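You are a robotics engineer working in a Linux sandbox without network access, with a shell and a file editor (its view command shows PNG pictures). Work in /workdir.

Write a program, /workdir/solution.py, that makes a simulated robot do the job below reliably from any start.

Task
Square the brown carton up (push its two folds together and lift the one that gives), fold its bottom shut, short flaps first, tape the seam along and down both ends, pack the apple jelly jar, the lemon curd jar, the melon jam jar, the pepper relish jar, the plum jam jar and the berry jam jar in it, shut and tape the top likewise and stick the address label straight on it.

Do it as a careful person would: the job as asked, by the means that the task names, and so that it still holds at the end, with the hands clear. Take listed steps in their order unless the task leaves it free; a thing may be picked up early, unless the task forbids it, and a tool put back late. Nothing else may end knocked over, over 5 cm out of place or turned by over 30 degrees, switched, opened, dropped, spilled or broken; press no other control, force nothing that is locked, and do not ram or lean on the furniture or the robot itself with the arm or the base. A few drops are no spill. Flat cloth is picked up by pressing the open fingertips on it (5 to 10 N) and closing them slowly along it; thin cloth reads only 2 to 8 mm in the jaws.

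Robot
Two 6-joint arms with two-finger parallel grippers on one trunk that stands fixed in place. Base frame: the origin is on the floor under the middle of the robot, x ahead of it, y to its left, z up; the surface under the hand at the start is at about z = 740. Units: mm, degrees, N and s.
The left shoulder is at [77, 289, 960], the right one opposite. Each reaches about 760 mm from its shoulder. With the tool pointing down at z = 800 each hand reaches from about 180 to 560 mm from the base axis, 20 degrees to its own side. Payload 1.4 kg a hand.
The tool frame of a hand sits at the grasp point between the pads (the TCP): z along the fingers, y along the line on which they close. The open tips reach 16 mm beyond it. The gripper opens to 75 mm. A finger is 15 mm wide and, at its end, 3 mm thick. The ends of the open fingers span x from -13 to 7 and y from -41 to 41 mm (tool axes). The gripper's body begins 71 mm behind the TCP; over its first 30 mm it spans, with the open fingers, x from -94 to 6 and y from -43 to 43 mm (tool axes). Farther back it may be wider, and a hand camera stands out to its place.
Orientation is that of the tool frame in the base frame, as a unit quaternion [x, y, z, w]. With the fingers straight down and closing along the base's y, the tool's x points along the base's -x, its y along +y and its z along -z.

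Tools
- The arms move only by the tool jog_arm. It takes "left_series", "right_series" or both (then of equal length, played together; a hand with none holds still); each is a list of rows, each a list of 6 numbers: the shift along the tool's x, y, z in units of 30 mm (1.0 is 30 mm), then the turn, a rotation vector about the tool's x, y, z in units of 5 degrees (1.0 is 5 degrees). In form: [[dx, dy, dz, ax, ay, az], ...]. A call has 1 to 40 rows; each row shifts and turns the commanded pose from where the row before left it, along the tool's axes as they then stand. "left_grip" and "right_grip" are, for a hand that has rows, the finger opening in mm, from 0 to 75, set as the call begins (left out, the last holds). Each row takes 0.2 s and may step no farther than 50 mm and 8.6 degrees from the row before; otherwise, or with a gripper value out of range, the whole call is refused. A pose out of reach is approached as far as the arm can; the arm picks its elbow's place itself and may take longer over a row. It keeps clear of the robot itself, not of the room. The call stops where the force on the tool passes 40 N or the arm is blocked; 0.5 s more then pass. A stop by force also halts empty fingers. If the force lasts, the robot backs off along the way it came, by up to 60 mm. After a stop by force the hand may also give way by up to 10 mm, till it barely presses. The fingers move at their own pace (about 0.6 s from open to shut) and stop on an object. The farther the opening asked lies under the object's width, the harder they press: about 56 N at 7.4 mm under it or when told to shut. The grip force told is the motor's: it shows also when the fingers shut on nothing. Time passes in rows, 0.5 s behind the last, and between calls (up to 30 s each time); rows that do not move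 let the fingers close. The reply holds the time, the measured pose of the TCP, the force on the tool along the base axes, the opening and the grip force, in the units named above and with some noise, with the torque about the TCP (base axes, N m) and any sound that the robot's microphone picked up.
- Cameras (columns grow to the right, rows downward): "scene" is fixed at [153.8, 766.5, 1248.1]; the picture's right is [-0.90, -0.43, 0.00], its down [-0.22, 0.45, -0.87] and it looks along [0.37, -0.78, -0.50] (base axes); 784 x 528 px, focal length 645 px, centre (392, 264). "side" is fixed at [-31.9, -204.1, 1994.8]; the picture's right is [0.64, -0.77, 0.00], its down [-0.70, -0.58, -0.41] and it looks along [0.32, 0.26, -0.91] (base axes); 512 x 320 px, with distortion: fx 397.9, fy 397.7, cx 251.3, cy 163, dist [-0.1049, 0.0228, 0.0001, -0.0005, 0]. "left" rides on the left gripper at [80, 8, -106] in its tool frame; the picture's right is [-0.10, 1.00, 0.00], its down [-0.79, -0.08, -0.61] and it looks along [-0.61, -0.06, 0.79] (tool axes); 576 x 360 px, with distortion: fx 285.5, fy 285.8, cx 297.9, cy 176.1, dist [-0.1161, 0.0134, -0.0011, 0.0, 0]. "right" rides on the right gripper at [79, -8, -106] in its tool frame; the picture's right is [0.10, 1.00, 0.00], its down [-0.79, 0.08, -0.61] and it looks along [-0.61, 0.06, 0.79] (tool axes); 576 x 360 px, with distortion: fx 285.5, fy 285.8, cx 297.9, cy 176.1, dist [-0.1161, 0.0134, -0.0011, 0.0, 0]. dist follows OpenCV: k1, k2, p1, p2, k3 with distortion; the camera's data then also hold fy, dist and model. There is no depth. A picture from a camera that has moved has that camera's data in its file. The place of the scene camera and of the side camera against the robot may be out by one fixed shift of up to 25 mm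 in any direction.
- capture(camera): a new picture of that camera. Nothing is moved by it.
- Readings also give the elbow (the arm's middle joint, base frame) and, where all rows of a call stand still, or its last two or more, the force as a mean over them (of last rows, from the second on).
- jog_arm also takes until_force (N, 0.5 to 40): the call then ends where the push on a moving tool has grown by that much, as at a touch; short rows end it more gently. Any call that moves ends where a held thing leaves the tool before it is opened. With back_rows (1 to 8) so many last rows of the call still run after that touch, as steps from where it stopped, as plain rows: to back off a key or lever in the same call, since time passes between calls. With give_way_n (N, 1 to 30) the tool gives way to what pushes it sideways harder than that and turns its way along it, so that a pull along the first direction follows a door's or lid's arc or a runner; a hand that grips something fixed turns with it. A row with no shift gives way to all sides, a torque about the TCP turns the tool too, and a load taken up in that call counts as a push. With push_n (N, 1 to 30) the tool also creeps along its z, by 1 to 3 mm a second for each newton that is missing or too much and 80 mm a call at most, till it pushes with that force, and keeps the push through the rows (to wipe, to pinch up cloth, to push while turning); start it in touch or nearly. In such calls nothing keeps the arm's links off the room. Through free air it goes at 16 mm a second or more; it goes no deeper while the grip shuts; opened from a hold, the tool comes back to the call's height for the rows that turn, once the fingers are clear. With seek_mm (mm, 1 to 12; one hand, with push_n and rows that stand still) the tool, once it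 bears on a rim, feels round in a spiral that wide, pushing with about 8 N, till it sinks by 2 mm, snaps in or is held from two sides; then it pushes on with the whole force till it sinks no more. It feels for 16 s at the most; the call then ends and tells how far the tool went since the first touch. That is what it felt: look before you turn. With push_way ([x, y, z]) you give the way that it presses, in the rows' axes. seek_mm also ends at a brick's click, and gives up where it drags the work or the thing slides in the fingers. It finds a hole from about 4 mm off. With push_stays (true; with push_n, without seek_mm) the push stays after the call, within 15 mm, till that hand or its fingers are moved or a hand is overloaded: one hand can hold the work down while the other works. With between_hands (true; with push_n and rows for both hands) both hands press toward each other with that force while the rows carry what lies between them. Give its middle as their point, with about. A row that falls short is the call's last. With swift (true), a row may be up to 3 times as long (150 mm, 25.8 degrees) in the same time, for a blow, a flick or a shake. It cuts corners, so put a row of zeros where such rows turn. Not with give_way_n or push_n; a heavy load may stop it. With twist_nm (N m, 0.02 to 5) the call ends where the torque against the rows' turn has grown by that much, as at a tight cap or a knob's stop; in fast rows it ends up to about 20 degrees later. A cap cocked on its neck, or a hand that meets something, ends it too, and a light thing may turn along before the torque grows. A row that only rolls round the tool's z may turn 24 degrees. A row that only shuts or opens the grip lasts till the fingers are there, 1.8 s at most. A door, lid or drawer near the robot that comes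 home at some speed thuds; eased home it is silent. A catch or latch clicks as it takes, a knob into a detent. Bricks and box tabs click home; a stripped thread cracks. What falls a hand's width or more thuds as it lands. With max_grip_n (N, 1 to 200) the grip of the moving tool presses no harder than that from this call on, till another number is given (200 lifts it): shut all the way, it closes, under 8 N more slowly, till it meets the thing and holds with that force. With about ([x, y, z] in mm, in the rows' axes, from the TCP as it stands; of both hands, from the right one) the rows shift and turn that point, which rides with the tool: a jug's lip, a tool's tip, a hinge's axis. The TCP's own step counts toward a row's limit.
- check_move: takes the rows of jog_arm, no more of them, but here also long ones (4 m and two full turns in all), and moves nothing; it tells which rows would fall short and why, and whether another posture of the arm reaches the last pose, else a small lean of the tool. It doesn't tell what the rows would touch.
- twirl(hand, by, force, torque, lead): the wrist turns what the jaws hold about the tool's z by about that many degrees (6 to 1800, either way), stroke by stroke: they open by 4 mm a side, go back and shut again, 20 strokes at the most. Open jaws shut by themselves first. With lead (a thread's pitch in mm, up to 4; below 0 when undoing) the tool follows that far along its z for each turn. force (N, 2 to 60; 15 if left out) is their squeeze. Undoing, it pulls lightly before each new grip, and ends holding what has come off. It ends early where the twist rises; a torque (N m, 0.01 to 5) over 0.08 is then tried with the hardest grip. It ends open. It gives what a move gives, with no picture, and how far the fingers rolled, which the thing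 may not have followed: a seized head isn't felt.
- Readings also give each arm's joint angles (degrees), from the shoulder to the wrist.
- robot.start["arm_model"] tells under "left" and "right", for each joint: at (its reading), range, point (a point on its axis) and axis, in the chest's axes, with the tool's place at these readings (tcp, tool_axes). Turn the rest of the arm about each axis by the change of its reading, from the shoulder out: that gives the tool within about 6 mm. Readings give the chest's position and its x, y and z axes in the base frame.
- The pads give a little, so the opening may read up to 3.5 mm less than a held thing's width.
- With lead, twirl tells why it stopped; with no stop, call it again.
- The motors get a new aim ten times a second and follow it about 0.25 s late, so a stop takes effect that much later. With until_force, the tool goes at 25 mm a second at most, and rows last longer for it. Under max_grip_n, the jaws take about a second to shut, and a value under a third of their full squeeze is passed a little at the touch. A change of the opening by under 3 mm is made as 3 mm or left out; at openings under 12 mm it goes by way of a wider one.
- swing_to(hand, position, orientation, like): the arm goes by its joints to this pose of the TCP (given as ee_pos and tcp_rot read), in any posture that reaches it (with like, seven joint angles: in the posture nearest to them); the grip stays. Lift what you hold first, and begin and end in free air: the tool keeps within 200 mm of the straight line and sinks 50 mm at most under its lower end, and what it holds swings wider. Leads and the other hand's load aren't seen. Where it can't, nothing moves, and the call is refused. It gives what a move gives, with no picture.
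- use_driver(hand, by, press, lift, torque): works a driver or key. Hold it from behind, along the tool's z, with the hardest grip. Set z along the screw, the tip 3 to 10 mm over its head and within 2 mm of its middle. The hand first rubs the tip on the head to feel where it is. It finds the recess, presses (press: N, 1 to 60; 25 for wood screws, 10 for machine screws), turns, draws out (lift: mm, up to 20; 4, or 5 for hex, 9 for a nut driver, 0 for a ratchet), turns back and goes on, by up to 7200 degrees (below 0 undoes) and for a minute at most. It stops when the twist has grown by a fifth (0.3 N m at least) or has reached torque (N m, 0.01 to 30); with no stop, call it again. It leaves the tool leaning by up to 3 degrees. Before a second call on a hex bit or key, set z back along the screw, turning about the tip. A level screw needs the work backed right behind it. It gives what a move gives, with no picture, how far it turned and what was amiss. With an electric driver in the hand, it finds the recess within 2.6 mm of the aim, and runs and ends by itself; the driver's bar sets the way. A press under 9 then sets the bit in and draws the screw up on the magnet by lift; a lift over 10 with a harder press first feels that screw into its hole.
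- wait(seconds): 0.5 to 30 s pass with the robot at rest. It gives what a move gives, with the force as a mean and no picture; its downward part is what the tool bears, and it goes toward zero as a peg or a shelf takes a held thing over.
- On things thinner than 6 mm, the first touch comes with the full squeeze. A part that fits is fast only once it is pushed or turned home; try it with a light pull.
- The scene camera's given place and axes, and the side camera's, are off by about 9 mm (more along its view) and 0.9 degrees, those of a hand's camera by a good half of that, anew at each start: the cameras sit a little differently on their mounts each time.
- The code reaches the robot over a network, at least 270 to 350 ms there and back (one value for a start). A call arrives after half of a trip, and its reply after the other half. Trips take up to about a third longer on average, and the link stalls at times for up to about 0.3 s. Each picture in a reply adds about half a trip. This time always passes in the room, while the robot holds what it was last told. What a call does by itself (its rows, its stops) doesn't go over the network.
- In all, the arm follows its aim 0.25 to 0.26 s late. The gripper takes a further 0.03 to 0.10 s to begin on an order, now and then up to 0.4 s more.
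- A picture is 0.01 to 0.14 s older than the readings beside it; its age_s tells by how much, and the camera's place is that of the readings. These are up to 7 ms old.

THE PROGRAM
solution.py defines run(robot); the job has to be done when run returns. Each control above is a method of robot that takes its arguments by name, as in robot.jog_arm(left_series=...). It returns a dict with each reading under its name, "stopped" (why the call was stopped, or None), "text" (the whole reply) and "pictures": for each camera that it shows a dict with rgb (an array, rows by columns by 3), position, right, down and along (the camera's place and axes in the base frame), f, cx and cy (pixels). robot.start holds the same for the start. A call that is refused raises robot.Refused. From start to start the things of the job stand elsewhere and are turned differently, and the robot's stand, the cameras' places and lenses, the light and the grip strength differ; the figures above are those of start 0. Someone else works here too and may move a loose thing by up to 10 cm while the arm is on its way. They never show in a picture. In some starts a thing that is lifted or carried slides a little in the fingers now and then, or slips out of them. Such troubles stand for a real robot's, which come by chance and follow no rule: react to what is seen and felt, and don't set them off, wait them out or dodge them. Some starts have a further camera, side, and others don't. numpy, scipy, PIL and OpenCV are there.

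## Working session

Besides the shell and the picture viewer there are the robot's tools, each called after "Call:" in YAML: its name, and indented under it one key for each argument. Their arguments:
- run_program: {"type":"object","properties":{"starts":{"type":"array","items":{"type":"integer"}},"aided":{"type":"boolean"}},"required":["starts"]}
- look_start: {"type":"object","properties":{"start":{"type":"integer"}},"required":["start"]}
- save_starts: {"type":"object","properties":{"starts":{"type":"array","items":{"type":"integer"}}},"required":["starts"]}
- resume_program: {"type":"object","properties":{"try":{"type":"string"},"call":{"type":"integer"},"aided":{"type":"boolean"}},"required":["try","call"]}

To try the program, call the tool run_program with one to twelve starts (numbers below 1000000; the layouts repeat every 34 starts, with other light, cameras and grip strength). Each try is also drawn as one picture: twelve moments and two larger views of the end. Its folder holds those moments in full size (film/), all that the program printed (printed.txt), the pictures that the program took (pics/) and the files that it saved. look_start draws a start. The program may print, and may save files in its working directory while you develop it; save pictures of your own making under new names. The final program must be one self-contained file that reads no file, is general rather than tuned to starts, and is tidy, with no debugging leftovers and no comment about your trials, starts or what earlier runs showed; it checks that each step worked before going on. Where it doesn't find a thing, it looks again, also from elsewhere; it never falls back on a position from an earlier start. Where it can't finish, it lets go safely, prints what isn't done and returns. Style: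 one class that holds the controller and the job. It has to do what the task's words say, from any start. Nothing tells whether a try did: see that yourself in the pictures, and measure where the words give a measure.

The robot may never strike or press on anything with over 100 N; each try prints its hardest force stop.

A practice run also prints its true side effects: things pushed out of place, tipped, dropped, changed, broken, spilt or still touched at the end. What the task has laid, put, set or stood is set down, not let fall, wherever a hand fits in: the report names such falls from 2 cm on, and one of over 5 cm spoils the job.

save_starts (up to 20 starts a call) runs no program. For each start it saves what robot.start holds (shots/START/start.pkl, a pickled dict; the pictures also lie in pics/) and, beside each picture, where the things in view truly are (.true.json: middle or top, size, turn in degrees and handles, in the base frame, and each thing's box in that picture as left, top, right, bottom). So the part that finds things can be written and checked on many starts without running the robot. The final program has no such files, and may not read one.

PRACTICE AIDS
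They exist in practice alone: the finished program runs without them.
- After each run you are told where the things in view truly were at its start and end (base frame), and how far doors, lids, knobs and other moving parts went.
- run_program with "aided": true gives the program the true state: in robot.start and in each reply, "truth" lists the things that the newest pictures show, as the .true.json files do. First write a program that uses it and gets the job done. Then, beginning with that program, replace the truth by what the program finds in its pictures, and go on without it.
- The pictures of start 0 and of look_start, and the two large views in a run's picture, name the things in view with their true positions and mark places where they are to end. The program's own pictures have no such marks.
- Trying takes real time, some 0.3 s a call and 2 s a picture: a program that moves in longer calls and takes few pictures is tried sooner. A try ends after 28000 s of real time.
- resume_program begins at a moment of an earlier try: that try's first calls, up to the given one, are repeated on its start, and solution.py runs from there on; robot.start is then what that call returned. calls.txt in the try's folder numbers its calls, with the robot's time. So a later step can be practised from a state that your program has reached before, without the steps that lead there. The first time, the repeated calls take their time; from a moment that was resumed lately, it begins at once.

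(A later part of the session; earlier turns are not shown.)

```bash
cd /workdir; cat src/33_things.py src/38_kinds.py src/39_poses.py
```

```text
# ---------------------------------------------------------------- the things

# A shape is a set of points on a thing's edges with the edges' directions. If it has blocks, what
# counts of it in a picture is their silhouette; else it is a level outline that runs anticlockwise.
Shape = namedtuple("Shape", "points along blocks", defaults=((),))

LONG, SHORT, CARD, FLAP = 210.0, 150.0, 4.0, 75.0
LONG_HINGE, SHORT_HINGE = 51.5, 47.5  # from the middle of the walls, along the carton's axis
JAR_TOP, JAR_WEIGHT = TABLE + 43, 2.7
LABEL_SIZE, LABEL_HEIGHT = vec(114, 76), TABLE + 75

# The carton's axes run to the right along the front wall, across to the back wall, and along the
# walls' creases to the end that is worked on. `corner` is the angle between the front and the left
# wall; `upper` and `lower` tell how far the flaps of that end and of the other one are folded in.
Carton = namedtuple("Carton", "centre axes corner upper lower")
LEFT, RIGHT, FRONT, BACK = range(4)


def walls(carton):
    """For the left, right, front and back wall: its middle, its outward and its level direction."""
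    e, n, _ = carton.axes.T
    side, out = e * cos(carton.corner) + n * sin(carton.corner), e * sin(carton.corner) - n * cos(carton.corner)
    return [(carton.centre + to + outward * CARD / 2, outward, level) for to, outward, level in
            ((-e * LONG / 2, -out, side), (e * LONG / 2, out, side), (-side * SHORT / 2, -n, e), (side * SHORT / 2, n, e))]


def carton_blocks(carton):
    blocks, axis = [], carton.axes[:, 2]
    for k, (middle, out, level) in enumerate(walls(carton)):
        half, hinge = ((SHORT / 2, SHORT_HINGE), (LONG / 2, LONG_HINGE))[k // 2]
        blocks.append(Block(middle, np.column_stack([level, axis, out]), vec(half - 1, hinge, CARD / 2)))
        for end, fold in ((axis, carton.upper[k]), (-axis, carton.lower[k])):
            up, face = end * cos(fold) - out * sin(fold), out * cos(fold) + end * sin(fold)
            blocks.append(Block(middle + end * hinge + up * FLAP / 2, np.column_stack([level, up, face]),
                                vec(half - 3, FLAP / 2, CARD / 2)))
    return blocks


def resting(carton):
    """The carton raised or lowered till it rests on the table."""
    lowest = min(b.centre[2] - np.abs(b.axes[2]) @ b.half for b in carton_blocks(carton))
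    return carton._replace(centre=carton.centre + Z * (TABLE - lowest))


def flat_carton(x, y, yaw):
    """The flat carton; at yaw 0 its bottom flaps point to the robot."""
    return resting(Carton(vec(x, y, 0), rz(yaw) @ np.column_stack([-Y, Z, -X]), 2.0, np.zeros(4), np.zeros(4)))


def upright(x, y, yaw=0, upper=0, lower=0):
    """The squared carton with an end up; at yaw 0 its front wall faces the robot."""
    axes = rz(yaw) @ np.column_stack([-Y, X, Z])
    return resting(Carton(vec(x, y, 0), axes, 90.0, np.zeros(4) + upper, np.zeros(4) + lower))


def changed(carton, change):
    """The carton shifted in x and y, turned, sheared, and with its upper flaps folded further."""
    return resting(Carton(carton.centre + vec(*change[:2], 0), rz(change[2]) @ carton.axes,
                          carton.corner + change[3], carton.upper + change[4:8], carton.lower))


@lru_cache(maxsize=None)
def box_edges(half, spacing):
    """Points along the edges of a box about the origin, but for the short ones."""
    return joined(*(line(*(half * np.roll((end, u, v), k) for end in (-1, 1)), spacing)
                    for k in range(3) if half[k] > 5 for u in (-1, 1) for v in (-1, 1)))


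def block_shape(blocks, spacing=18):
    return joined(*(posed(box_edges(tuple(b.half), spacing), b.centre, b.axes) for b in blocks))._replace(blocks=tuple(blocks))


def drum(centre, radius, half_height, count=3):
    """Blocks that make up an upright cylinder."""
    half = vec(radius, radius * np.tan(np.pi / 2 / count), half_height)
    return tuple(Block(centre, rz(k * 180 / count), half) for k in range(count))


def circle(centre, radius, count=24):
    angles = np.arange(count) * 360 / count
    out = np.column_stack([cos(angles), sin(angles), 0 * angles])
    return Shape(centre + radius * out, np.cross(Z, out))


def rectangle(centre, size, spacing=10):
    corners = vec([1, 1, 0], [-1, 1, 0], [-1, -1, 0], [1, -1, 0], [1, 1, 0]) * (*size, 0) / 2 + centre
    return joined(*(line(a, b, spacing) for a, b in zip(corners, corners[1:])))


def line(a, b, spacing=10):
    points = np.linspace(a, b, 3 + int(np.linalg.norm(b - a) / spacing + 0.01))[1:-1]
    return Shape(points, np.tile(unit(b - a), (len(points), 1)))


def joined(*shapes):
    points, along, blocks = zip(*shapes)
    return Shape(np.vstack(points), np.vstack(along), sum(blocks, ()))


def placed_blocks(blocks, p, R):
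    return tuple(Block(p + R @ b.centre, R @ b.axes, b.half) for b in blocks)


def posed(shape, p, R):
    return Shape(p + shape.points @ R.T, shape.along @ R.T, placed_blocks(shape.blocks, p, R))


def placed(shape, x, y, yaw=0):
    return posed(shape, vec(x, y, 0), rz(yaw))


def mirrored(shape):
    """A level outline together with its mirror image in the plane x = 0."""
    return joined(shape, Shape(shape.points * (-1, 1, 1), shape.along * (1, -1, -1)))


# The lit upper face of the flat carton at yaw 0, and the slits between the flaps of its upper layer.
FLAT_OUTLINE = mirrored(joined(*(line(vec(*a), vec(*b), 8) for a, b in (
    ((0, -181.2, 752), (50, -181.2, 752)), ((56, -177.3, 753), (124, -177.3, 753)),
    ((126.6, -174, 753), (126.6, 24, 753)), ((126.2, 36, 745), (126.2, 174, 745)),
    ((120, 177.3, 747.7), (56, 177.3, 747.7)), ((50, 181.2, 746.5), (0, 181.2, 746.5))))))
FLAT_SLITS = mirrored(line(vec(58, 30, 752), vec(118, 30, 752), 5))


# A kind of thing at x = y = yaw = 0: what is looked for in pictures, the tone inside that, and the
# blocks that the arms keep clear of.
Kind = namedtuple("Kind", "shape tone solid")

JAR_HUES = {"apple jelly": 112, "lemon curd": 48, "melon jam": 21, "pepper relish": 1, "plum jam": 277, "berry jam": 225}
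JAR = Kind(circle(Z * JAR_TOP, 16), pale_tone, drum(Z * (TABLE + JAR_TOP) / 2, 24.5, (JAR_TOP - TABLE) / 2))
GUN_MIDDLE = TABLE + 29
HANDLE = Block(vec(-92, -17, GUN_MIDDLE), np.eye(3), vec(59, 11, 20))
HUB = vec(33, 8, TABLE + 54.5)
KINDS = {
    **dict.fromkeys(JAR_HUES, JAR),
    "flat": Kind(FLAT_OUTLINE, lit_card_tone, (standing((0, 0), 0, (253, 363, 13)),)),
    "gun": Kind(joined(block_shape([HANDLE], 10), circle(HUB, 36)._replace(blocks=drum(HUB, 36, 0.05, 12))), red_tone,
                (HANDLE, standing((33, 8), 0, (105, 105, 58)), standing((112, -28), -42, (100, 50, 58)))),
    "label": Kind(rectangle(Z * LABEL_HEIGHT, LABEL_SIZE), white_tone,
                  (standing((26, 0), 0, (120, 120, 75)), Block(Z * LABEL_HEIGHT, np.eye(3), vec(57, 38, 1)))),
    "leaflet": Kind(line(vec(0, -210, TABLE), vec(0, 210, TABLE)), green_tone,
                    (Block(vec(68, 0, TABLE + 133), ry(27), vec(6, 220, 155)), standing((120, 0), 0, (200, 440, 30)))),
    "table edge": Kind(line(vec(0, 420, TABLE), vec(0, -180, TABLE)), green_tone, ()),
    "clutter": Kind(None, None, (standing((500, 100), 0, (660, 1200, 95)), standing((800, 100), 0, (320, 1200, 290)))),
}


# ---------------------------------------------------------------- how the hands meet the things

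PAD = vec(-3, 0, 0)
NIP = vec(-3, 0, 8)
KNUCKLE = vec(-3, 0, 13)
ROLLER = vec(141.5, -50.5, GUN_MIDDLE)
ON_TOP, ON_END = LONG_HINGE + 13.5, LONG / 2 + 16  # the roller's axis on the shut carton, from the carton's middle
ROLLS = (46, 54, 62)  # how far the hands may be rolled as they clasp the carton to tip it
ASIDE = -410.0  # jars wait to the right of this y
ABOUT_JAR = 68  # the opening with which the fingers go about a jar
CARRY_HEIGHT = TABLE + 35  # where a jar is held to be moved on the table
# The folds give only when pushed at the level of their creases. With the outer finger on the table,
# the inner one is at that height above it when the hand has that tilt and opening.
AT_FOLD = {"left": (4.0, 24, 4.0), "right": (8.7, 20, 19.4)}
# The hand on the gun's handle, in the gun's axes: as it can be taken where it lies, and as it is used.
GUN_CARRY = Way(vec(-68, -17, GUN_MIDDLE - 4), lean(0, 24))
GUN_USE = Way(vec(-65, -17, GUN_MIDDLE - 8), ry(-15) @ DOWN @ rz(180))
GUN_BALLS = vec([-135, -17, 0, 22], [-45, -17, 0, 22], [105, -25, 0, 28], [141, -50, -14, 15], [141, -50, 14, 15],
                *[(33 + 30 * cos(a), 8 + 30 * sin(a), 0, 29) for a in range(0, 360, 60)]) + (0, 0, GUN_MIDDLE, 0)
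# Where the jars go: along the carton, the TCP's place across it, the hand's tilt along and across it,
# and the height at which the jar is held.
Slot = namedtuple("Slot", "along across tilt side hold")
SLOTS = [Slot(along, across, tilt, side, hold) for along, tilt, hold in ((-73, 40, 772), (68, 3, 780), (-5, 0, 778))
         for across, side in ((-23, -13), (28, 18))]


def stretch(spot):
    """How far a spot on the table is from the right arm's foot."""
    return np.linalg.norm((spot - shoulder("right"))[:2])


def raised(way, by):
    return way._replace(p=way.p + Z * by, force=NONE)


def backed(way, by):
    return way._replace(p=way.p - way.R[:, 2] * by, force=NONE)


def over(way, share=1.0):
    """Above and behind a way point, where the hand's camera sees what the hand is going for."""
    return raised(backed(way, 40 * share), 40 * share)


def stepped(places):
    """A path through places (x, y, yaw) in short steps."""
    return np.vstack([places[0], *(np.linspace(a, b, 2 + int(np.linalg.norm((b - a) * (1, 1, 3)) / 15))[1:]
                                   for a, b in zip(places, places[1:]))])


def heading(carton):
    """The azimuth of the direction across the carton's length."""
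    return atan(carton.axes[0, 0], -carton.axes[1, 0])


def within(carton, along, across, up):
    return carton.centre + carton.axes @ vec(along, across, up)


def aimed(azimuth, tilt, x):
    """The axes of a tool that is tilted toward an azimuth, with its x as near as may be to a direction."""
    z = lean(azimuth, tilt)[:, 2]
    return frame(z, cross(z, x))


def sheared(carton, corner):
    """The carton with another corner angle and its front wall where it was."""
    shift = vec(cos(corner) - cos(carton.corner), sin(corner) - sin(carton.corner), 0) * SHORT / 2
    return carton._replace(centre=within(carton, *shift), corner=corner)


def folded(carton, flap, fold):
    return carton._replace(upper=np.where(np.arange(4) == flap, fold, carton.upper))


def at_fold(hand, flat, inward, up, lean_more=0, squeeze=0, press=0):
    """A fingertip at a crease of the flat carton, or some way inward of it and above it."""
    (height, tilt, opening), side = AT_FOLD[hand], SIDE[hand]
    R = rz(flat[2]) @ rx(-side * (tilt + lean_more)) @ ry(-np.interp(flat[0], (400, 520), (0, 25))) @ DOWN
    outward = rz(flat[2]) @ Y * side
    point = vec(*flat[:2], TABLE + height + up) + outward * ((LONG + SHORT) / 2 - inward)
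    return place(point, R, -outward * squeeze - Z * press, (4, -side * (opening / 2 + 3), 16))


def opening_shift(flat):
    """How far the carton slides to the right as it opens, to stay within the right hand's reach."""
    return np.clip(flat[1] - 70, 0, 150)


def opening_ways(flat, corner, squeeze=0, felt=None):
    """Both hands at the folds of the carton opened that far; felt tells where they met the folds."""
    (left, left_up), (right, right_up) = ((felt or {}).get(hand, (0, 0)) for hand in HANDS)
    shift, climb = np.interp(corner, (55, 90), (0, opening_shift(flat))), np.interp(corner, (45, 58), (0, 12))
    rise, hard = SHORT * sin(corner) - np.interp(corner, (50, 90), (0, 12)), max(squeeze - 12, 0)
    return {"left": at_fold("left", flat, left + shift + climb * cos(corner) / max(sin(corner), 0.5), left_up + climb,
                            np.interp(corner, (60, 90), (0, 10)), squeeze - hard / 2, 0.7 * hard),
            "right": at_fold("right", flat, right - shift + SHORT * (1 - cos(corner)) * (1 - min(hard, 3) / 5), right_up + rise,
                             np.interp(corner, (10, 23, 50, 90), (0, 22, 22, 10)), squeeze, hard / 5)}


def opened(flat):
    """The lying carton as it springs back after the opening."""
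    return resting(sheared(flat_carton(*(flat - opening_shift(flat) * Y)), 44))


def on_flap(carton, flap, fold, tilt, up=62, along=0, off=0, push=0, extra=NONE, slant=0):
    """Fingertips on an upper flap, side by side along its crease."""
    (middle, out, level), a = walls(carton)[flap], carton.axes[:, 2]
    rising, inward = a * cos(fold) - out * sin(fold), -out * cos(fold) - a * sin(fold)
    hinge = middle + a * (SHORT_HINGE, LONG_HINGE)[flap // 2] + level * along
    R = aimed(atan(-out[1], -out[0]) + slant, tilt, out)
    return place(hinge + rising * up - inward * (9 + off), R, inward * push + extra, KNUCKLE)


def nip_front(hand, carton):
    """The fingers about the top of the front flap, on the hand's own side."""
    (middle, _, e), (_, n, a) = walls(carton)[FRONT], carton.axes.T
    side = SIDE[hand]
    R = turn(-side * 33 * n) @ frame(-a, side * n)
    aside = np.interp(90 + side * (carton.corner - 90), (42, 80), (46, 70))
    return place(middle - e * side * aside + a * (LONG_HINGE + FLAP - 19), R, at=NIP)


def nip_upper(carton, bend=0):
    """The right hand's fingers about the flap of the wall that is uppermost in the lying carton."""
    (middle, _, e), (_, n, a) = walls(carton)[BACK], carton.axes.T
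    R = turn(-bend * e) @ turn(30 * n) @ frame(-a, -n)
    return place(middle - e * 30 + a * (LONG_HINGE + FLAP - 22), R, at=NIP)


def nip_back(carton, fold, press=0):
    """The left hand's fingers about the left end of the back flap, with their flat sides toward the seam."""
    e, n, a = carton.axes.T
    rising = a * cos(fold) - n * sin(fold)
    z = e * cos(28) - rising * sin(28)
    return place(within(carton, -90, (SHORT + CARD) / 2, LONG_HINGE) + rising * 50, frame(z, cross(z, rising)), -a * press, NIP)


def on_short_flaps(carton, height, along=0, push=0):
    """The right hand's open fingers, one on each short flap."""
    e, _, a = carton.axes.T
    return place(within(carton, along, -25, SHORT_HINGE + 2 + height), turn(20 * e) @ frame(-a, -e), -a * push)


def on_long_flaps(carton, fold, push=0):
    """The right hand's half open fingers across the seam, one of them going with the front flap."""
    _, n, a = carton.axes.T
    point = within(carton, 85, 54 * (sin(fold) - 1) - 2 * cos(fold), LONG_HINGE + 2 + 54 * cos(fold))
    return place(point, lean(heading(carton) + 90, 45), push * (n * cos(fold) / 2 - a))


def on_front_edge(carton, height, force=NONE):
    """The right hand's shut fingers on the shut carton, laid low to leave the seam free."""
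    return place(within(carton, 38, -57, LONG_HINGE + 2.5 + height), lean(heading(carton) + 15, 68, -78), force)


def on_gun(gun, grasp):
    return Way(vec(*gun[:2], 0) + rz(gun[2]) @ grasp.p, rz(gun[2]) @ grasp.R)


def rolling(carton, along, up, slope, force=NONE, across=0):
    """The left hand with the gun's roller at a place of the carton and its nose sloping to the right."""
    e, _, a = carton.axes.T
    nose, keel = e * sin(slope) - a * cos(slope), e * cos(slope) + a * sin(slope)
    R = np.column_stack([nose, keel, cross(nose, keel)]) @ GUN_USE.R
    return place(within(carton, along, across, up), R, carton.axes @ force, GUN_USE.R.T @ (ROLLER - GUN_USE.p))


def clasp(hand, pivot, azimuth, roll, off=0, push=0):
    """Open fingertips against the end wall on the hand's side, rolled about the carton's length."""
    inward, under = rz(azimuth) @ -Y * SIDE[hand], rz(azimuth) @ ry(-roll) @ -Z
    z, x = inward * cos(16) + under * sin(16), under * cos(16) - inward * sin(16)
    return place(pivot - inward * (LONG / 2 + CARD + off), frame(z, cross(z, x)), inward * push, (-8, 0, 16))


def on_jar(spot, azimuth, tilt, height):
    """The fingers about a jar; a hand that lies low takes it nearer to its tips."""
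    return place(vec(*spot[:2], height), lean(azimuth, tilt), at=PAD + Z * np.interp(tilt, (45, 63, 65), (0, 11, 20)))


def in_carton(carton, along, across, height, tilt, side=0):
    """The right hand with a jar in the open carton."""
    R = turn(side * carton.axes[:, 0]) @ lean(heading(carton) + 90, tilt)
    return place(vec(*within(carton, along, across, 0)[:2], height), R, at=PAD)


def into_slot(carton, slot):
    """The way down to a jar's slot, with the wrist and the camera clear of the flaps."""
    entry, tilt = min(slot.along, 30) + 15 * (slot.along < -30), max(slot.tilt, 15)
    return [in_carton(carton, entry, 0, 975, tilt), in_carton(carton, entry, 0, 935, tilt),
            in_carton(carton, slot.along, 0, 850, slot.tilt),
            *(in_carton(carton, slot.along, slot.across, slot.hold + up, slot.tilt, slot.side) for up in (38, 12))]


def level_hand(point, azimuth):
    """The right hand nearly level, with its fingers one above the other."""
    return place(point, lean(azimuth, 57, 90))


def laying(carton, along, up):
    """The right hand with the label over the back flap."""
    return level_hand(within(carton, along, 26, LONG_HINGE + 2 + up), heading(carton) + 90)


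def on_label(carton, along, up, push=0):
    """The left hand's shut fingers on the label."""
    return place(within(carton, along, 28, LONG_HINGE + 2 + up), aimed(heading(carton) - 70, 20, Y), -Z * push)


def shutting_needs(carton):
    """The hands' way points that are hardest to reach in shutting and taping a carton."""
    return [("left", backed(nip_back(carton, 75), 45)), ("left", nip_back(carton, 40)), ("left", on_flap(carton, LEFT, 0, 45, off=30)),
            ("left", rolling(carton, -ON_END, -5, 50)), ("left", rolling(carton, 140, 84, 20)),
            ("right", on_short_flaps(carton, 105, 15)), ("right", on_flap(carton, RIGHT, 124, 24))]


def packing_needs(carton):
    return [("right", way) for slot in SLOTS[::2] for way in into_slot(carton, slot)[::2]]


def label_needs(carton):
    return [("right", laying(carton, 20, 100)), ("right", laying(carton, 130, 40)), ("left", on_label(carton, 38, 25))]
```

```bash
cd /workdir; cat src/55_watching.py src/60_jars.py src/62_placing.py src/80_job.py
```

```text
    # ------------------------------------------------------------ following things

    def locate(self, name, views, reach):
        """Look for a thing near where it was; False if it is not there."""
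        if name in JAR_HUES:
            seen = self.find_jars(views, self.places[name], reach)
            self.places[name] = seen.get(name, self.places[name])
            return name in seen
        turns = np.arange(-8, 9, 4) if reach < 50 else np.arange(-88, 89, 8)
        return self.find(name, views, self.places[name], reach, turns, 6 if reach < 50 else 12)

    def seek(self, hand, name):
        """Find a thing again, from more and more places."""
        views = []
        for rank in range(4):
            views += self.inspect(hand, vec(*self.places[name][:2], TABLE + 30), rank=rank)
            if any(self.locate(name, views, reach) for reach in (36, 144, 144 + 48 * rank)):
                return
        raise self.Failed(f"cannot find the {name}")

    def approach(self, hand, name, hover, opening):
        """Bring a hand to hover(place) of a thing, and see from there that the thing is still in that place."""
        for _ in range(4):
            before = self.places[name]
            self.travel(hand, hover(before), grip=opening, exact=True)
            if not self.locate(name, self.look(hand), 24):
                self.seek(hand, name)
            elif np.linalg.norm(self.places[name][:2] - before[:2]) < 12:
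                return
        raise self.Failed(f"the {name} does not stay in its place")

    def fitted(self, views, guess, reach):
        """The carton fitted to its outline in pictures, and the share of the outline that was found."""
        shape, turns = block_shape(carton_blocks(guess)), np.arange(-12, 13, 4) * (1 + reach // 60)
        for shift, _ in peaks(*search(views, card_tone, shape, guess.centre, reach, reach / 6, turns), 1):
            guess = changed(guess, np.r_[shift, np.zeros(5)])
        spread = np.r_[10, 10, 4, 1.5 if guess.corner > 80 else 6, np.where(guess.upper > 0, 8, 4)]
        change, share = fit(views, card_tone, lambda v: block_shape(carton_blocks(changed(guess, v))),
                            np.zeros(8), spread, (14, 9, 6, 4, 3))
        return changed(guess, change), share

    def track(self, hand, *others):
        """Look at the opened carton with a free hand, and note how it stands: about as it is
        thought to, or as one of the other guesses."""
        views = []
        for rank in range(3):
            views += self.inspect(hand, self.carton.centre, rank=rank) + self.look("scene")[rank > 0:]
            for reach in (36, 120):
                carton, share = max((self.fitted(views, guess, reach) for guess in (self.carton, *others)),
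                                    key=lambda result: result[1])
                self.note("carton", reach, share)
                if share > 0.5:
                    self.carton = carton
                    return
        raise self.Failed("cannot make out how the carton stands")

    # ------------------------------------------------------------ carrying

    def take(self, hand, name, width, weight=0, centre=NONE, balls=()):
        """Shut the fingers on a thing of about that width, and from now on reckon with its load."""
        self.require(np.linalg.norm(self.miss(hand)) < 13, f"the {hand} hand's fingers did not get about the {name}")
        opening = self.grip(hand, max(width - 10, 0))
        self.require(abs(opening - width) < min(5, 0.75 * width), f"the {hand} hand missed the {name}")
        self.holding, self.load[hand], self.carried[hand] = name, (weight, centre), np.reshape(balls, (-1, 4))
        self.taken = hand, self.way[hand], opening

    def release(self, hand, opening):
        self.holding, self.load[hand], self.carried[hand] = None, (0.0, NONE), np.zeros((0, 4))
        self.grip(hand, opening)

    def set_down(self, hand, way, opening):
        """Lower what is held till something bears it, and let it go."""
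        self.go(hand, raised(way, 8), step=10)
        self.load[hand] = (0.0, NONE)
        self.go(hand, raised(way, -2), step=5)
        self.release(hand, opening)

    def strokes(self, hand, name, path, contact, opening):
        """Ways for fingertips to go with a point of a thing through places (x, y, yaw), each as far as
        it can, the longest first. Open fingers turn with the thing."""
        room, strokes = self.room(hand, opening, [name, "table"]), []
        for azimuth, tilt in product(range(-180, 180, 20), (0, 15, 28)):
            ways = (place(at * (1, 1, 0) + rz(at[2]) @ contact, lean(azimuth + at[2] * bool(opening), tilt)) for at in path)
            strokes.append(list(takewhile(lambda way: room(way, raised(way, 50)) > 8, ways)))
        return sorted(filter(len, strokes), key=lambda ways: -len(ways) - room(ways[0], ways[-1]) / 10)[:12]

    def slide(self, name, path, top, span, weight):
        """Press on top of a thing and slide it along a path: with both hands, span apart, if they
        can, else with one. Gives the place reached."""
        path = np.array(list(takewhile(lambda at: abs(at[2] - path[0, 2]) < 64, path)))
        across = rz(-(path[0, 2] + path[-1, 2]) / 2) @ Y * span / 2

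        def length(pair):
            """For how many steps two strokes keep the arms apart, and a little more the wider apart they are."""
            gaps = (gap(*(self.arm(h, self.reach(h, way)[0], hand_balls(h, 0)) for h, way in zip(HANDS, ways))) for ways in zip(*pair))
            gaps = list(takewhile(lambda apart: apart > 22, gaps))
            return len(gaps) + min([*gaps, 45]) / 50
        pair = max(product(*(self.strokes(h, name, path, Z * top + across * SIDE[h], 0) for h in HANDS)), key=length, default=())
        if length(pair) >= min(len(path), 6):
            strokes, opening = {hand: ways[:int(length(pair))] for hand, ways in zip(HANDS, pair)}, 0
        else:
            singles = [(hand, ways) for hand, offset in product(HANDS, (NONE, X, -X, Y, -Y))
                       for ways in self.strokes(hand, name, path, Z * top + offset * span / 4, 75)[:1]]
            self.require(singles, "cannot slide the carton")
            strokes, opening = dict([max(singles, key=lambda single: len(single[1]))]), 75
        for hand in sorted(HANDS, key=lambda h: -np.linalg.norm(self.way[h].p - self.parking[h].p)):
            self.travel(hand, raised(strokes[hand][0], 45) if hand in strokes else self.parking[hand], grip=opening)
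        self.settle(*strokes)
        depths = self.feel({hand: ways[0]._replace(force=-5 * Z) for hand, ways in strokes.items()})
        self.require(max(map(abs, depths.values())) < 11, "the fingers did not come down on the carton")
        press, drag = (8 + weight / 2) / len(strokes), (8 + 1.5 * weight) / 4 / len(strokes)

        def dragging(hand, way, toward):
            return raised(way, -depths[hand])._replace(force=unit(toward * (1, 1, 0) + 0.5 * Z) * (drag, drag, 0) - press * Z)
        self.move({hand: [dragging(hand, b, b.p - a.p) for a, b in zip(ways[:1] + ways, ways)]
                   for hand, ways in strokes.items()}, step=16, rest=2)
        for _ in range(2):
            short = {h: (ways[-1].p + ways[-1].R @ TIP - self.point(h)) * (1, 1, 0) for h, ways in strokes.items()}
            self.move({h: [dragging(h, raised(self.shifted(h, 0.7 * by), depths[h]), by)] for h, by in short.items()}, rest=2)
        self.move({hand: [self.shifted(hand, NONE), self.shifted(hand, 50 * Z)] for hand in strokes})
        return path[min(map(len, strokes.values())) - 1]

    # ------------------------------------------------------------ the jars

    def jar_hold(self, hand, name, spot, tilt, height):
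        """The roomiest way to hold a jar that stands on a spot, with its room."""
        room = self.room(hand, ABOUT_JAR, [name])
        ways = [on_jar(spot, azimuth, tilt, height) for azimuth in range(-180, 180, 10)]
        return max(((room(way, over(way), raised(way, 60)), way) for way in ways), key=lambda result: result[0])

    def pick_jar(self, hand, name, tilt, height):
        self.approach(hand, name, lambda spot: over(self.jar_hold(hand, name, spot, tilt, height)[1]), ABOUT_JAR)
        way = place(vec(*self.places[name][:2], height), self.way[hand].R, at=self.way[hand].at)
        self.go(hand, over(way, 0.6), way, step=10, exact=True)
        middle = way.at + way.R.T @ Z * ((TABLE + JAR_TOP) / 2 - height)
        self.take(hand, name, 50, JAR_WEIGHT, middle, [*middle, 33])
        self.go(hand, raised(way, 25), step=10)

    def free_spots(self, name, xs, ys):
        """Spots on the table where a jar has room, those nearest to the right arm first."""
        obstacles, edge = self.obstacles([name, "table"]), self.places["table edge"][0]
        return sorted((vec(x, y, 0) for y, x in product(ys, xs)
                       if x > edge + 42 and block_gap(vec([x, y, JAR_TOP, 26]), obstacles) > 22), key=stretch)

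    def jar_move(self, name):
        """A hand, a tilt and a way point that bring a jar aside, or else nearer; None if there is none."""
        first, count = max(self.places["table edge"][0] + 45, 280), len(self.jars_in_the_way())
        aside = self.free_spots(name, first + np.arange(3) * 84, ASIDE - np.arange(5) * 84)
        aside = aside[:count][::-1] + aside[count:count + 2]
        nearer = [spot for spot in self.free_spots(name, range(420, 601, 45), range(-300, 1, 50))
                  if stretch(spot) < stretch(self.places[name]) - 30]
        for least, (hand, spots) in product((6, 0, -6), (("right", aside), ("right", nearer), ("left", nearer))):
            tilts = [tilt for tilt in (10, 25, 40, -15, 50, 56, 63, 65)
                     if self.jar_hold(hand, name, self.places[name], tilt, CARRY_HEIGHT)[0] > least]
            for spot, tilt in product(spots, tilts):
                room, way = self.jar_hold(hand, name, spot, tilt, CARRY_HEIGHT)
                if room > least:
                    return hand, tilt, way
        return None

    def jars_in_the_way(self):
        names = [name for name in JAR_HUES if self.places[name][1] > ASIDE + 25]
        return sorted(names, key=lambda name: stretch(self.places[name]))

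    def clear_table(self):
        """Stand the jars at the side, and fetch those behind the carton once that has been drawn nearer."""
        for _ in range(14):
            waiting = self.jars_in_the_way()
            if not waiting:
                return
            name, move = next(((name, move) for name in waiting if (move := self.jar_move(name))), (None, None))
            if not move:
                self.slide_flat(self.turning_spot())
                self.require(any(map(self.jar_move, waiting)), f"cannot reach the {waiting[0]}")
                continue
            hand, tilt, way = move
            self.park(OTHER[hand])
            self.pick_jar(hand, name, tilt, CARRY_HEIGHT)
            self.travel(hand, raised(way, 25))
            self.set_down(hand, way, ABOUT_JAR)
            self.places[name] = vec(*(way.p + way.R @ way.at)[:2], 0)
            self.go(hand, over(way))
            if not self.locate(name, self.look(hand), 24):
                self.seek(hand, name)
        raise self.Failed("the jars do not stay aside")

    def pack(self):
        for slot in SLOTS[len(self.packed):]:
            name = max((name for name in JAR_HUES if name not in self.packed), key=lambda name: stretch(self.places[name]) / 50
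                       + min(self.jar_hold("right", name, self.places[name], slot.tilt, slot.hold)[0], 6))
            self.shift(self.packing_ease)
            self.pick_jar("right", name, slot.tilt, slot.hold)
            above, entry, *inside, down = into_slot(self.carton, slot)
            self.travel("right", above)
            self.go("right", entry, exact=True)
            self.go("right", *inside, step=10, exact=True)
            self.set_down("right", down, 60)
            self.packed.append(name)
            del self.places[name]
            self.go("right", *inside[::-1], entry, above, step=10)

    # ------------------------------------------------------------ the carton's place

    def ease(self, carton, needs):
        """How well the hands reach the way points that are needed with the carton in that place."""
        return 1.5 * min(self.reach(hand, way)[1] for hand, way in needs(sheared(carton, 90)))

    def shutting_ease(self, carton):
        return self.ease(carton, shutting_needs)

    def packing_ease(self, carton):
        return self.ease(carton, packing_needs)

    def worth(self, carton, ease):
        """How good a place is for the carton, by its footing, its room, the hands' ease and its turn."""
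        footing = sheared(carton, 90).centre[0] - self.places["table edge"][0] - (40 if carton.lower[0] else 72)
        room = self.room_for(carton_blocks(carton), ["carton"])
        return min(footing, room, ease(carton), 18) - 4 * max(abs(heading(carton)) - 3, 0)

    def best_place(self, carton, ease):
        start = vec(*carton.centre[:2], heading(carton))
        places = [changed(carton, np.r_[at - start, np.zeros(5)])
                  for at in vec(*product(range(355, 466, 10), range(-70, 201, 15), (-1.5, 1)))]
        return max(places, key=lambda other: self.worth(other, ease) - np.linalg.norm(other.centre - carton.centre) / 15)

    def better_place(self, ease, enough=9):
        """Where the carton ought to go, or None if it stands well enough."""
        worth = self.worth(self.carton, ease)
        if worth > enough:
            return None
        best = self.best_place(self.carton, ease)
        return best if self.worth(best, ease) > worth + 6 else None

    def weight(self):
        return 1.5 + JAR_WEIGHT * len(self.packed)

    def tow(self, hand, goal):
        """Draw the carton by the front flap, which the hand holds, till it stands like another."""
        way = nip_front(hand, goal)
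        pull = unit(way.p - self.way[hand].p + 0.1 * Z) * (1, 1, 0) * self.weight() / 4
        self.go(hand, raised(self.way[hand], 3), raised(way, 3)._replace(force=pull), way, step=8, exact=True)
        self.carton = goal

    def shift(self, ease, enough=9):
        """Look at the squared carton, and bring it to a better place unless it stands well enough."""
        for attempt in range(4):
            self.park("left")
            self.track("right")
            carton, goal = self.carton, self.better_place(ease, enough - 2 * attempt)
            if not goal:
                return
            if carton.axes[2, 2] > 0.9 and carton.upper[FRONT] < 20:
                hand = HANDS[int(carton.centre[1] < 0)]
                self.park(OTHER[hand])
                self.nip(hand, nip_front(hand, carton))
                self.tow(hand, goal)
                self.release(hand, 32)
                self.go(hand, backed(self.way[hand], 50))
            else:
                start, end = (vec(*c.centre[:2], heading(c)) for c in (carton, goal))
                top = carton.centre[2] + np.abs(carton.axes[2]) @ (0, SHORT / 2 + CARD, LONG_HINGE + 2)
                reached = self.slide("carton", stepped([start, end]), top, 160, self.weight())
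                self.carton = changed(carton, np.r_[reached - start, np.zeros(5)])
        raise self.Failed("the carton does not go to its place")

    # ------------------------------------------------------------ the job

    def steps(self):
        def shutting(end):
            return [(f"fold the {end}'s right flap", lambda: self.fold_short_flap(RIGHT)),
                    (f"fold the {end}'s left flap", lambda: self.fold_short_flap(LEFT)),
                    (f"fold the {end}'s long flaps", self.fold_long_flaps),
                    (f"tack the {end}", self.tack),
                    (f"tape the {end}", self.tape)]
        return [("find the things", self.survey),
                ("move the jars aside", self.clear_table),
                ("square the carton up", self.square_up),
                ("stand the carton up", self.stand_up),
                ("lay the tape gun ready", self.ready_gun),
                *shutting("bottom"),
                ("tip the carton over", self.tip_over),
                ("set the carton upright", self.set_upright),
                ("pack the jars", self.pack),
                *shutting("top"),
                ("put the tape gun back", self.return_gun),
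                ("make room for the label", self.make_room_for_label),
                ("stick the label on", self.stick_label),
                ("draw the hands back", lambda: self.park(*HANDS))]

    def withdraw(self):
        """Put down or let go of what is held, and take both hands away."""
        if self.holding in ("gun", *JAR_HUES):
            hand, way, width = self.taken
            self.rest(hand)
            if abs(self.opening(hand) - width) < 4:
                self.travel(hand, raised(way, 20), exact=True)
                self.set_down(hand, way, ABOUT_JAR)
            else:
                self.places[self.holding] = vec(*self.point(hand, self.load[hand][1])[:2], self.places[self.holding][2])
        for hand in HANDS:
            self.release(hand, min(self.opening(hand) + 30, 75))
            self.go(hand, over(self.way[hand], 0.7))
        self.park(*HANDS)

    def work(self):
        """Do the steps in turn, each with a few tries; tell what is left if one cannot be done."""
        steps, troubles = self.steps(), []
        while steps and len(troubles) < 3:
            try:
                if troubles:
                    self.withdraw()
                steps[0][1]()
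                steps, troubles = steps[1:], []
            except (self.Failed, self.robot.Refused) as trouble:
                self.note("TROUBLE", steps[0][0], trouble)
                troubles.append(trouble)
        if steps:
            print(f"Stopped: {troubles[-1]}. Not done: " + "; ".join(text for text, _ in steps) + ".")
            with suppress(self.Failed, self.robot.Refused):
                self.withdraw()


def run(robot):
    Packer(robot).work()
```

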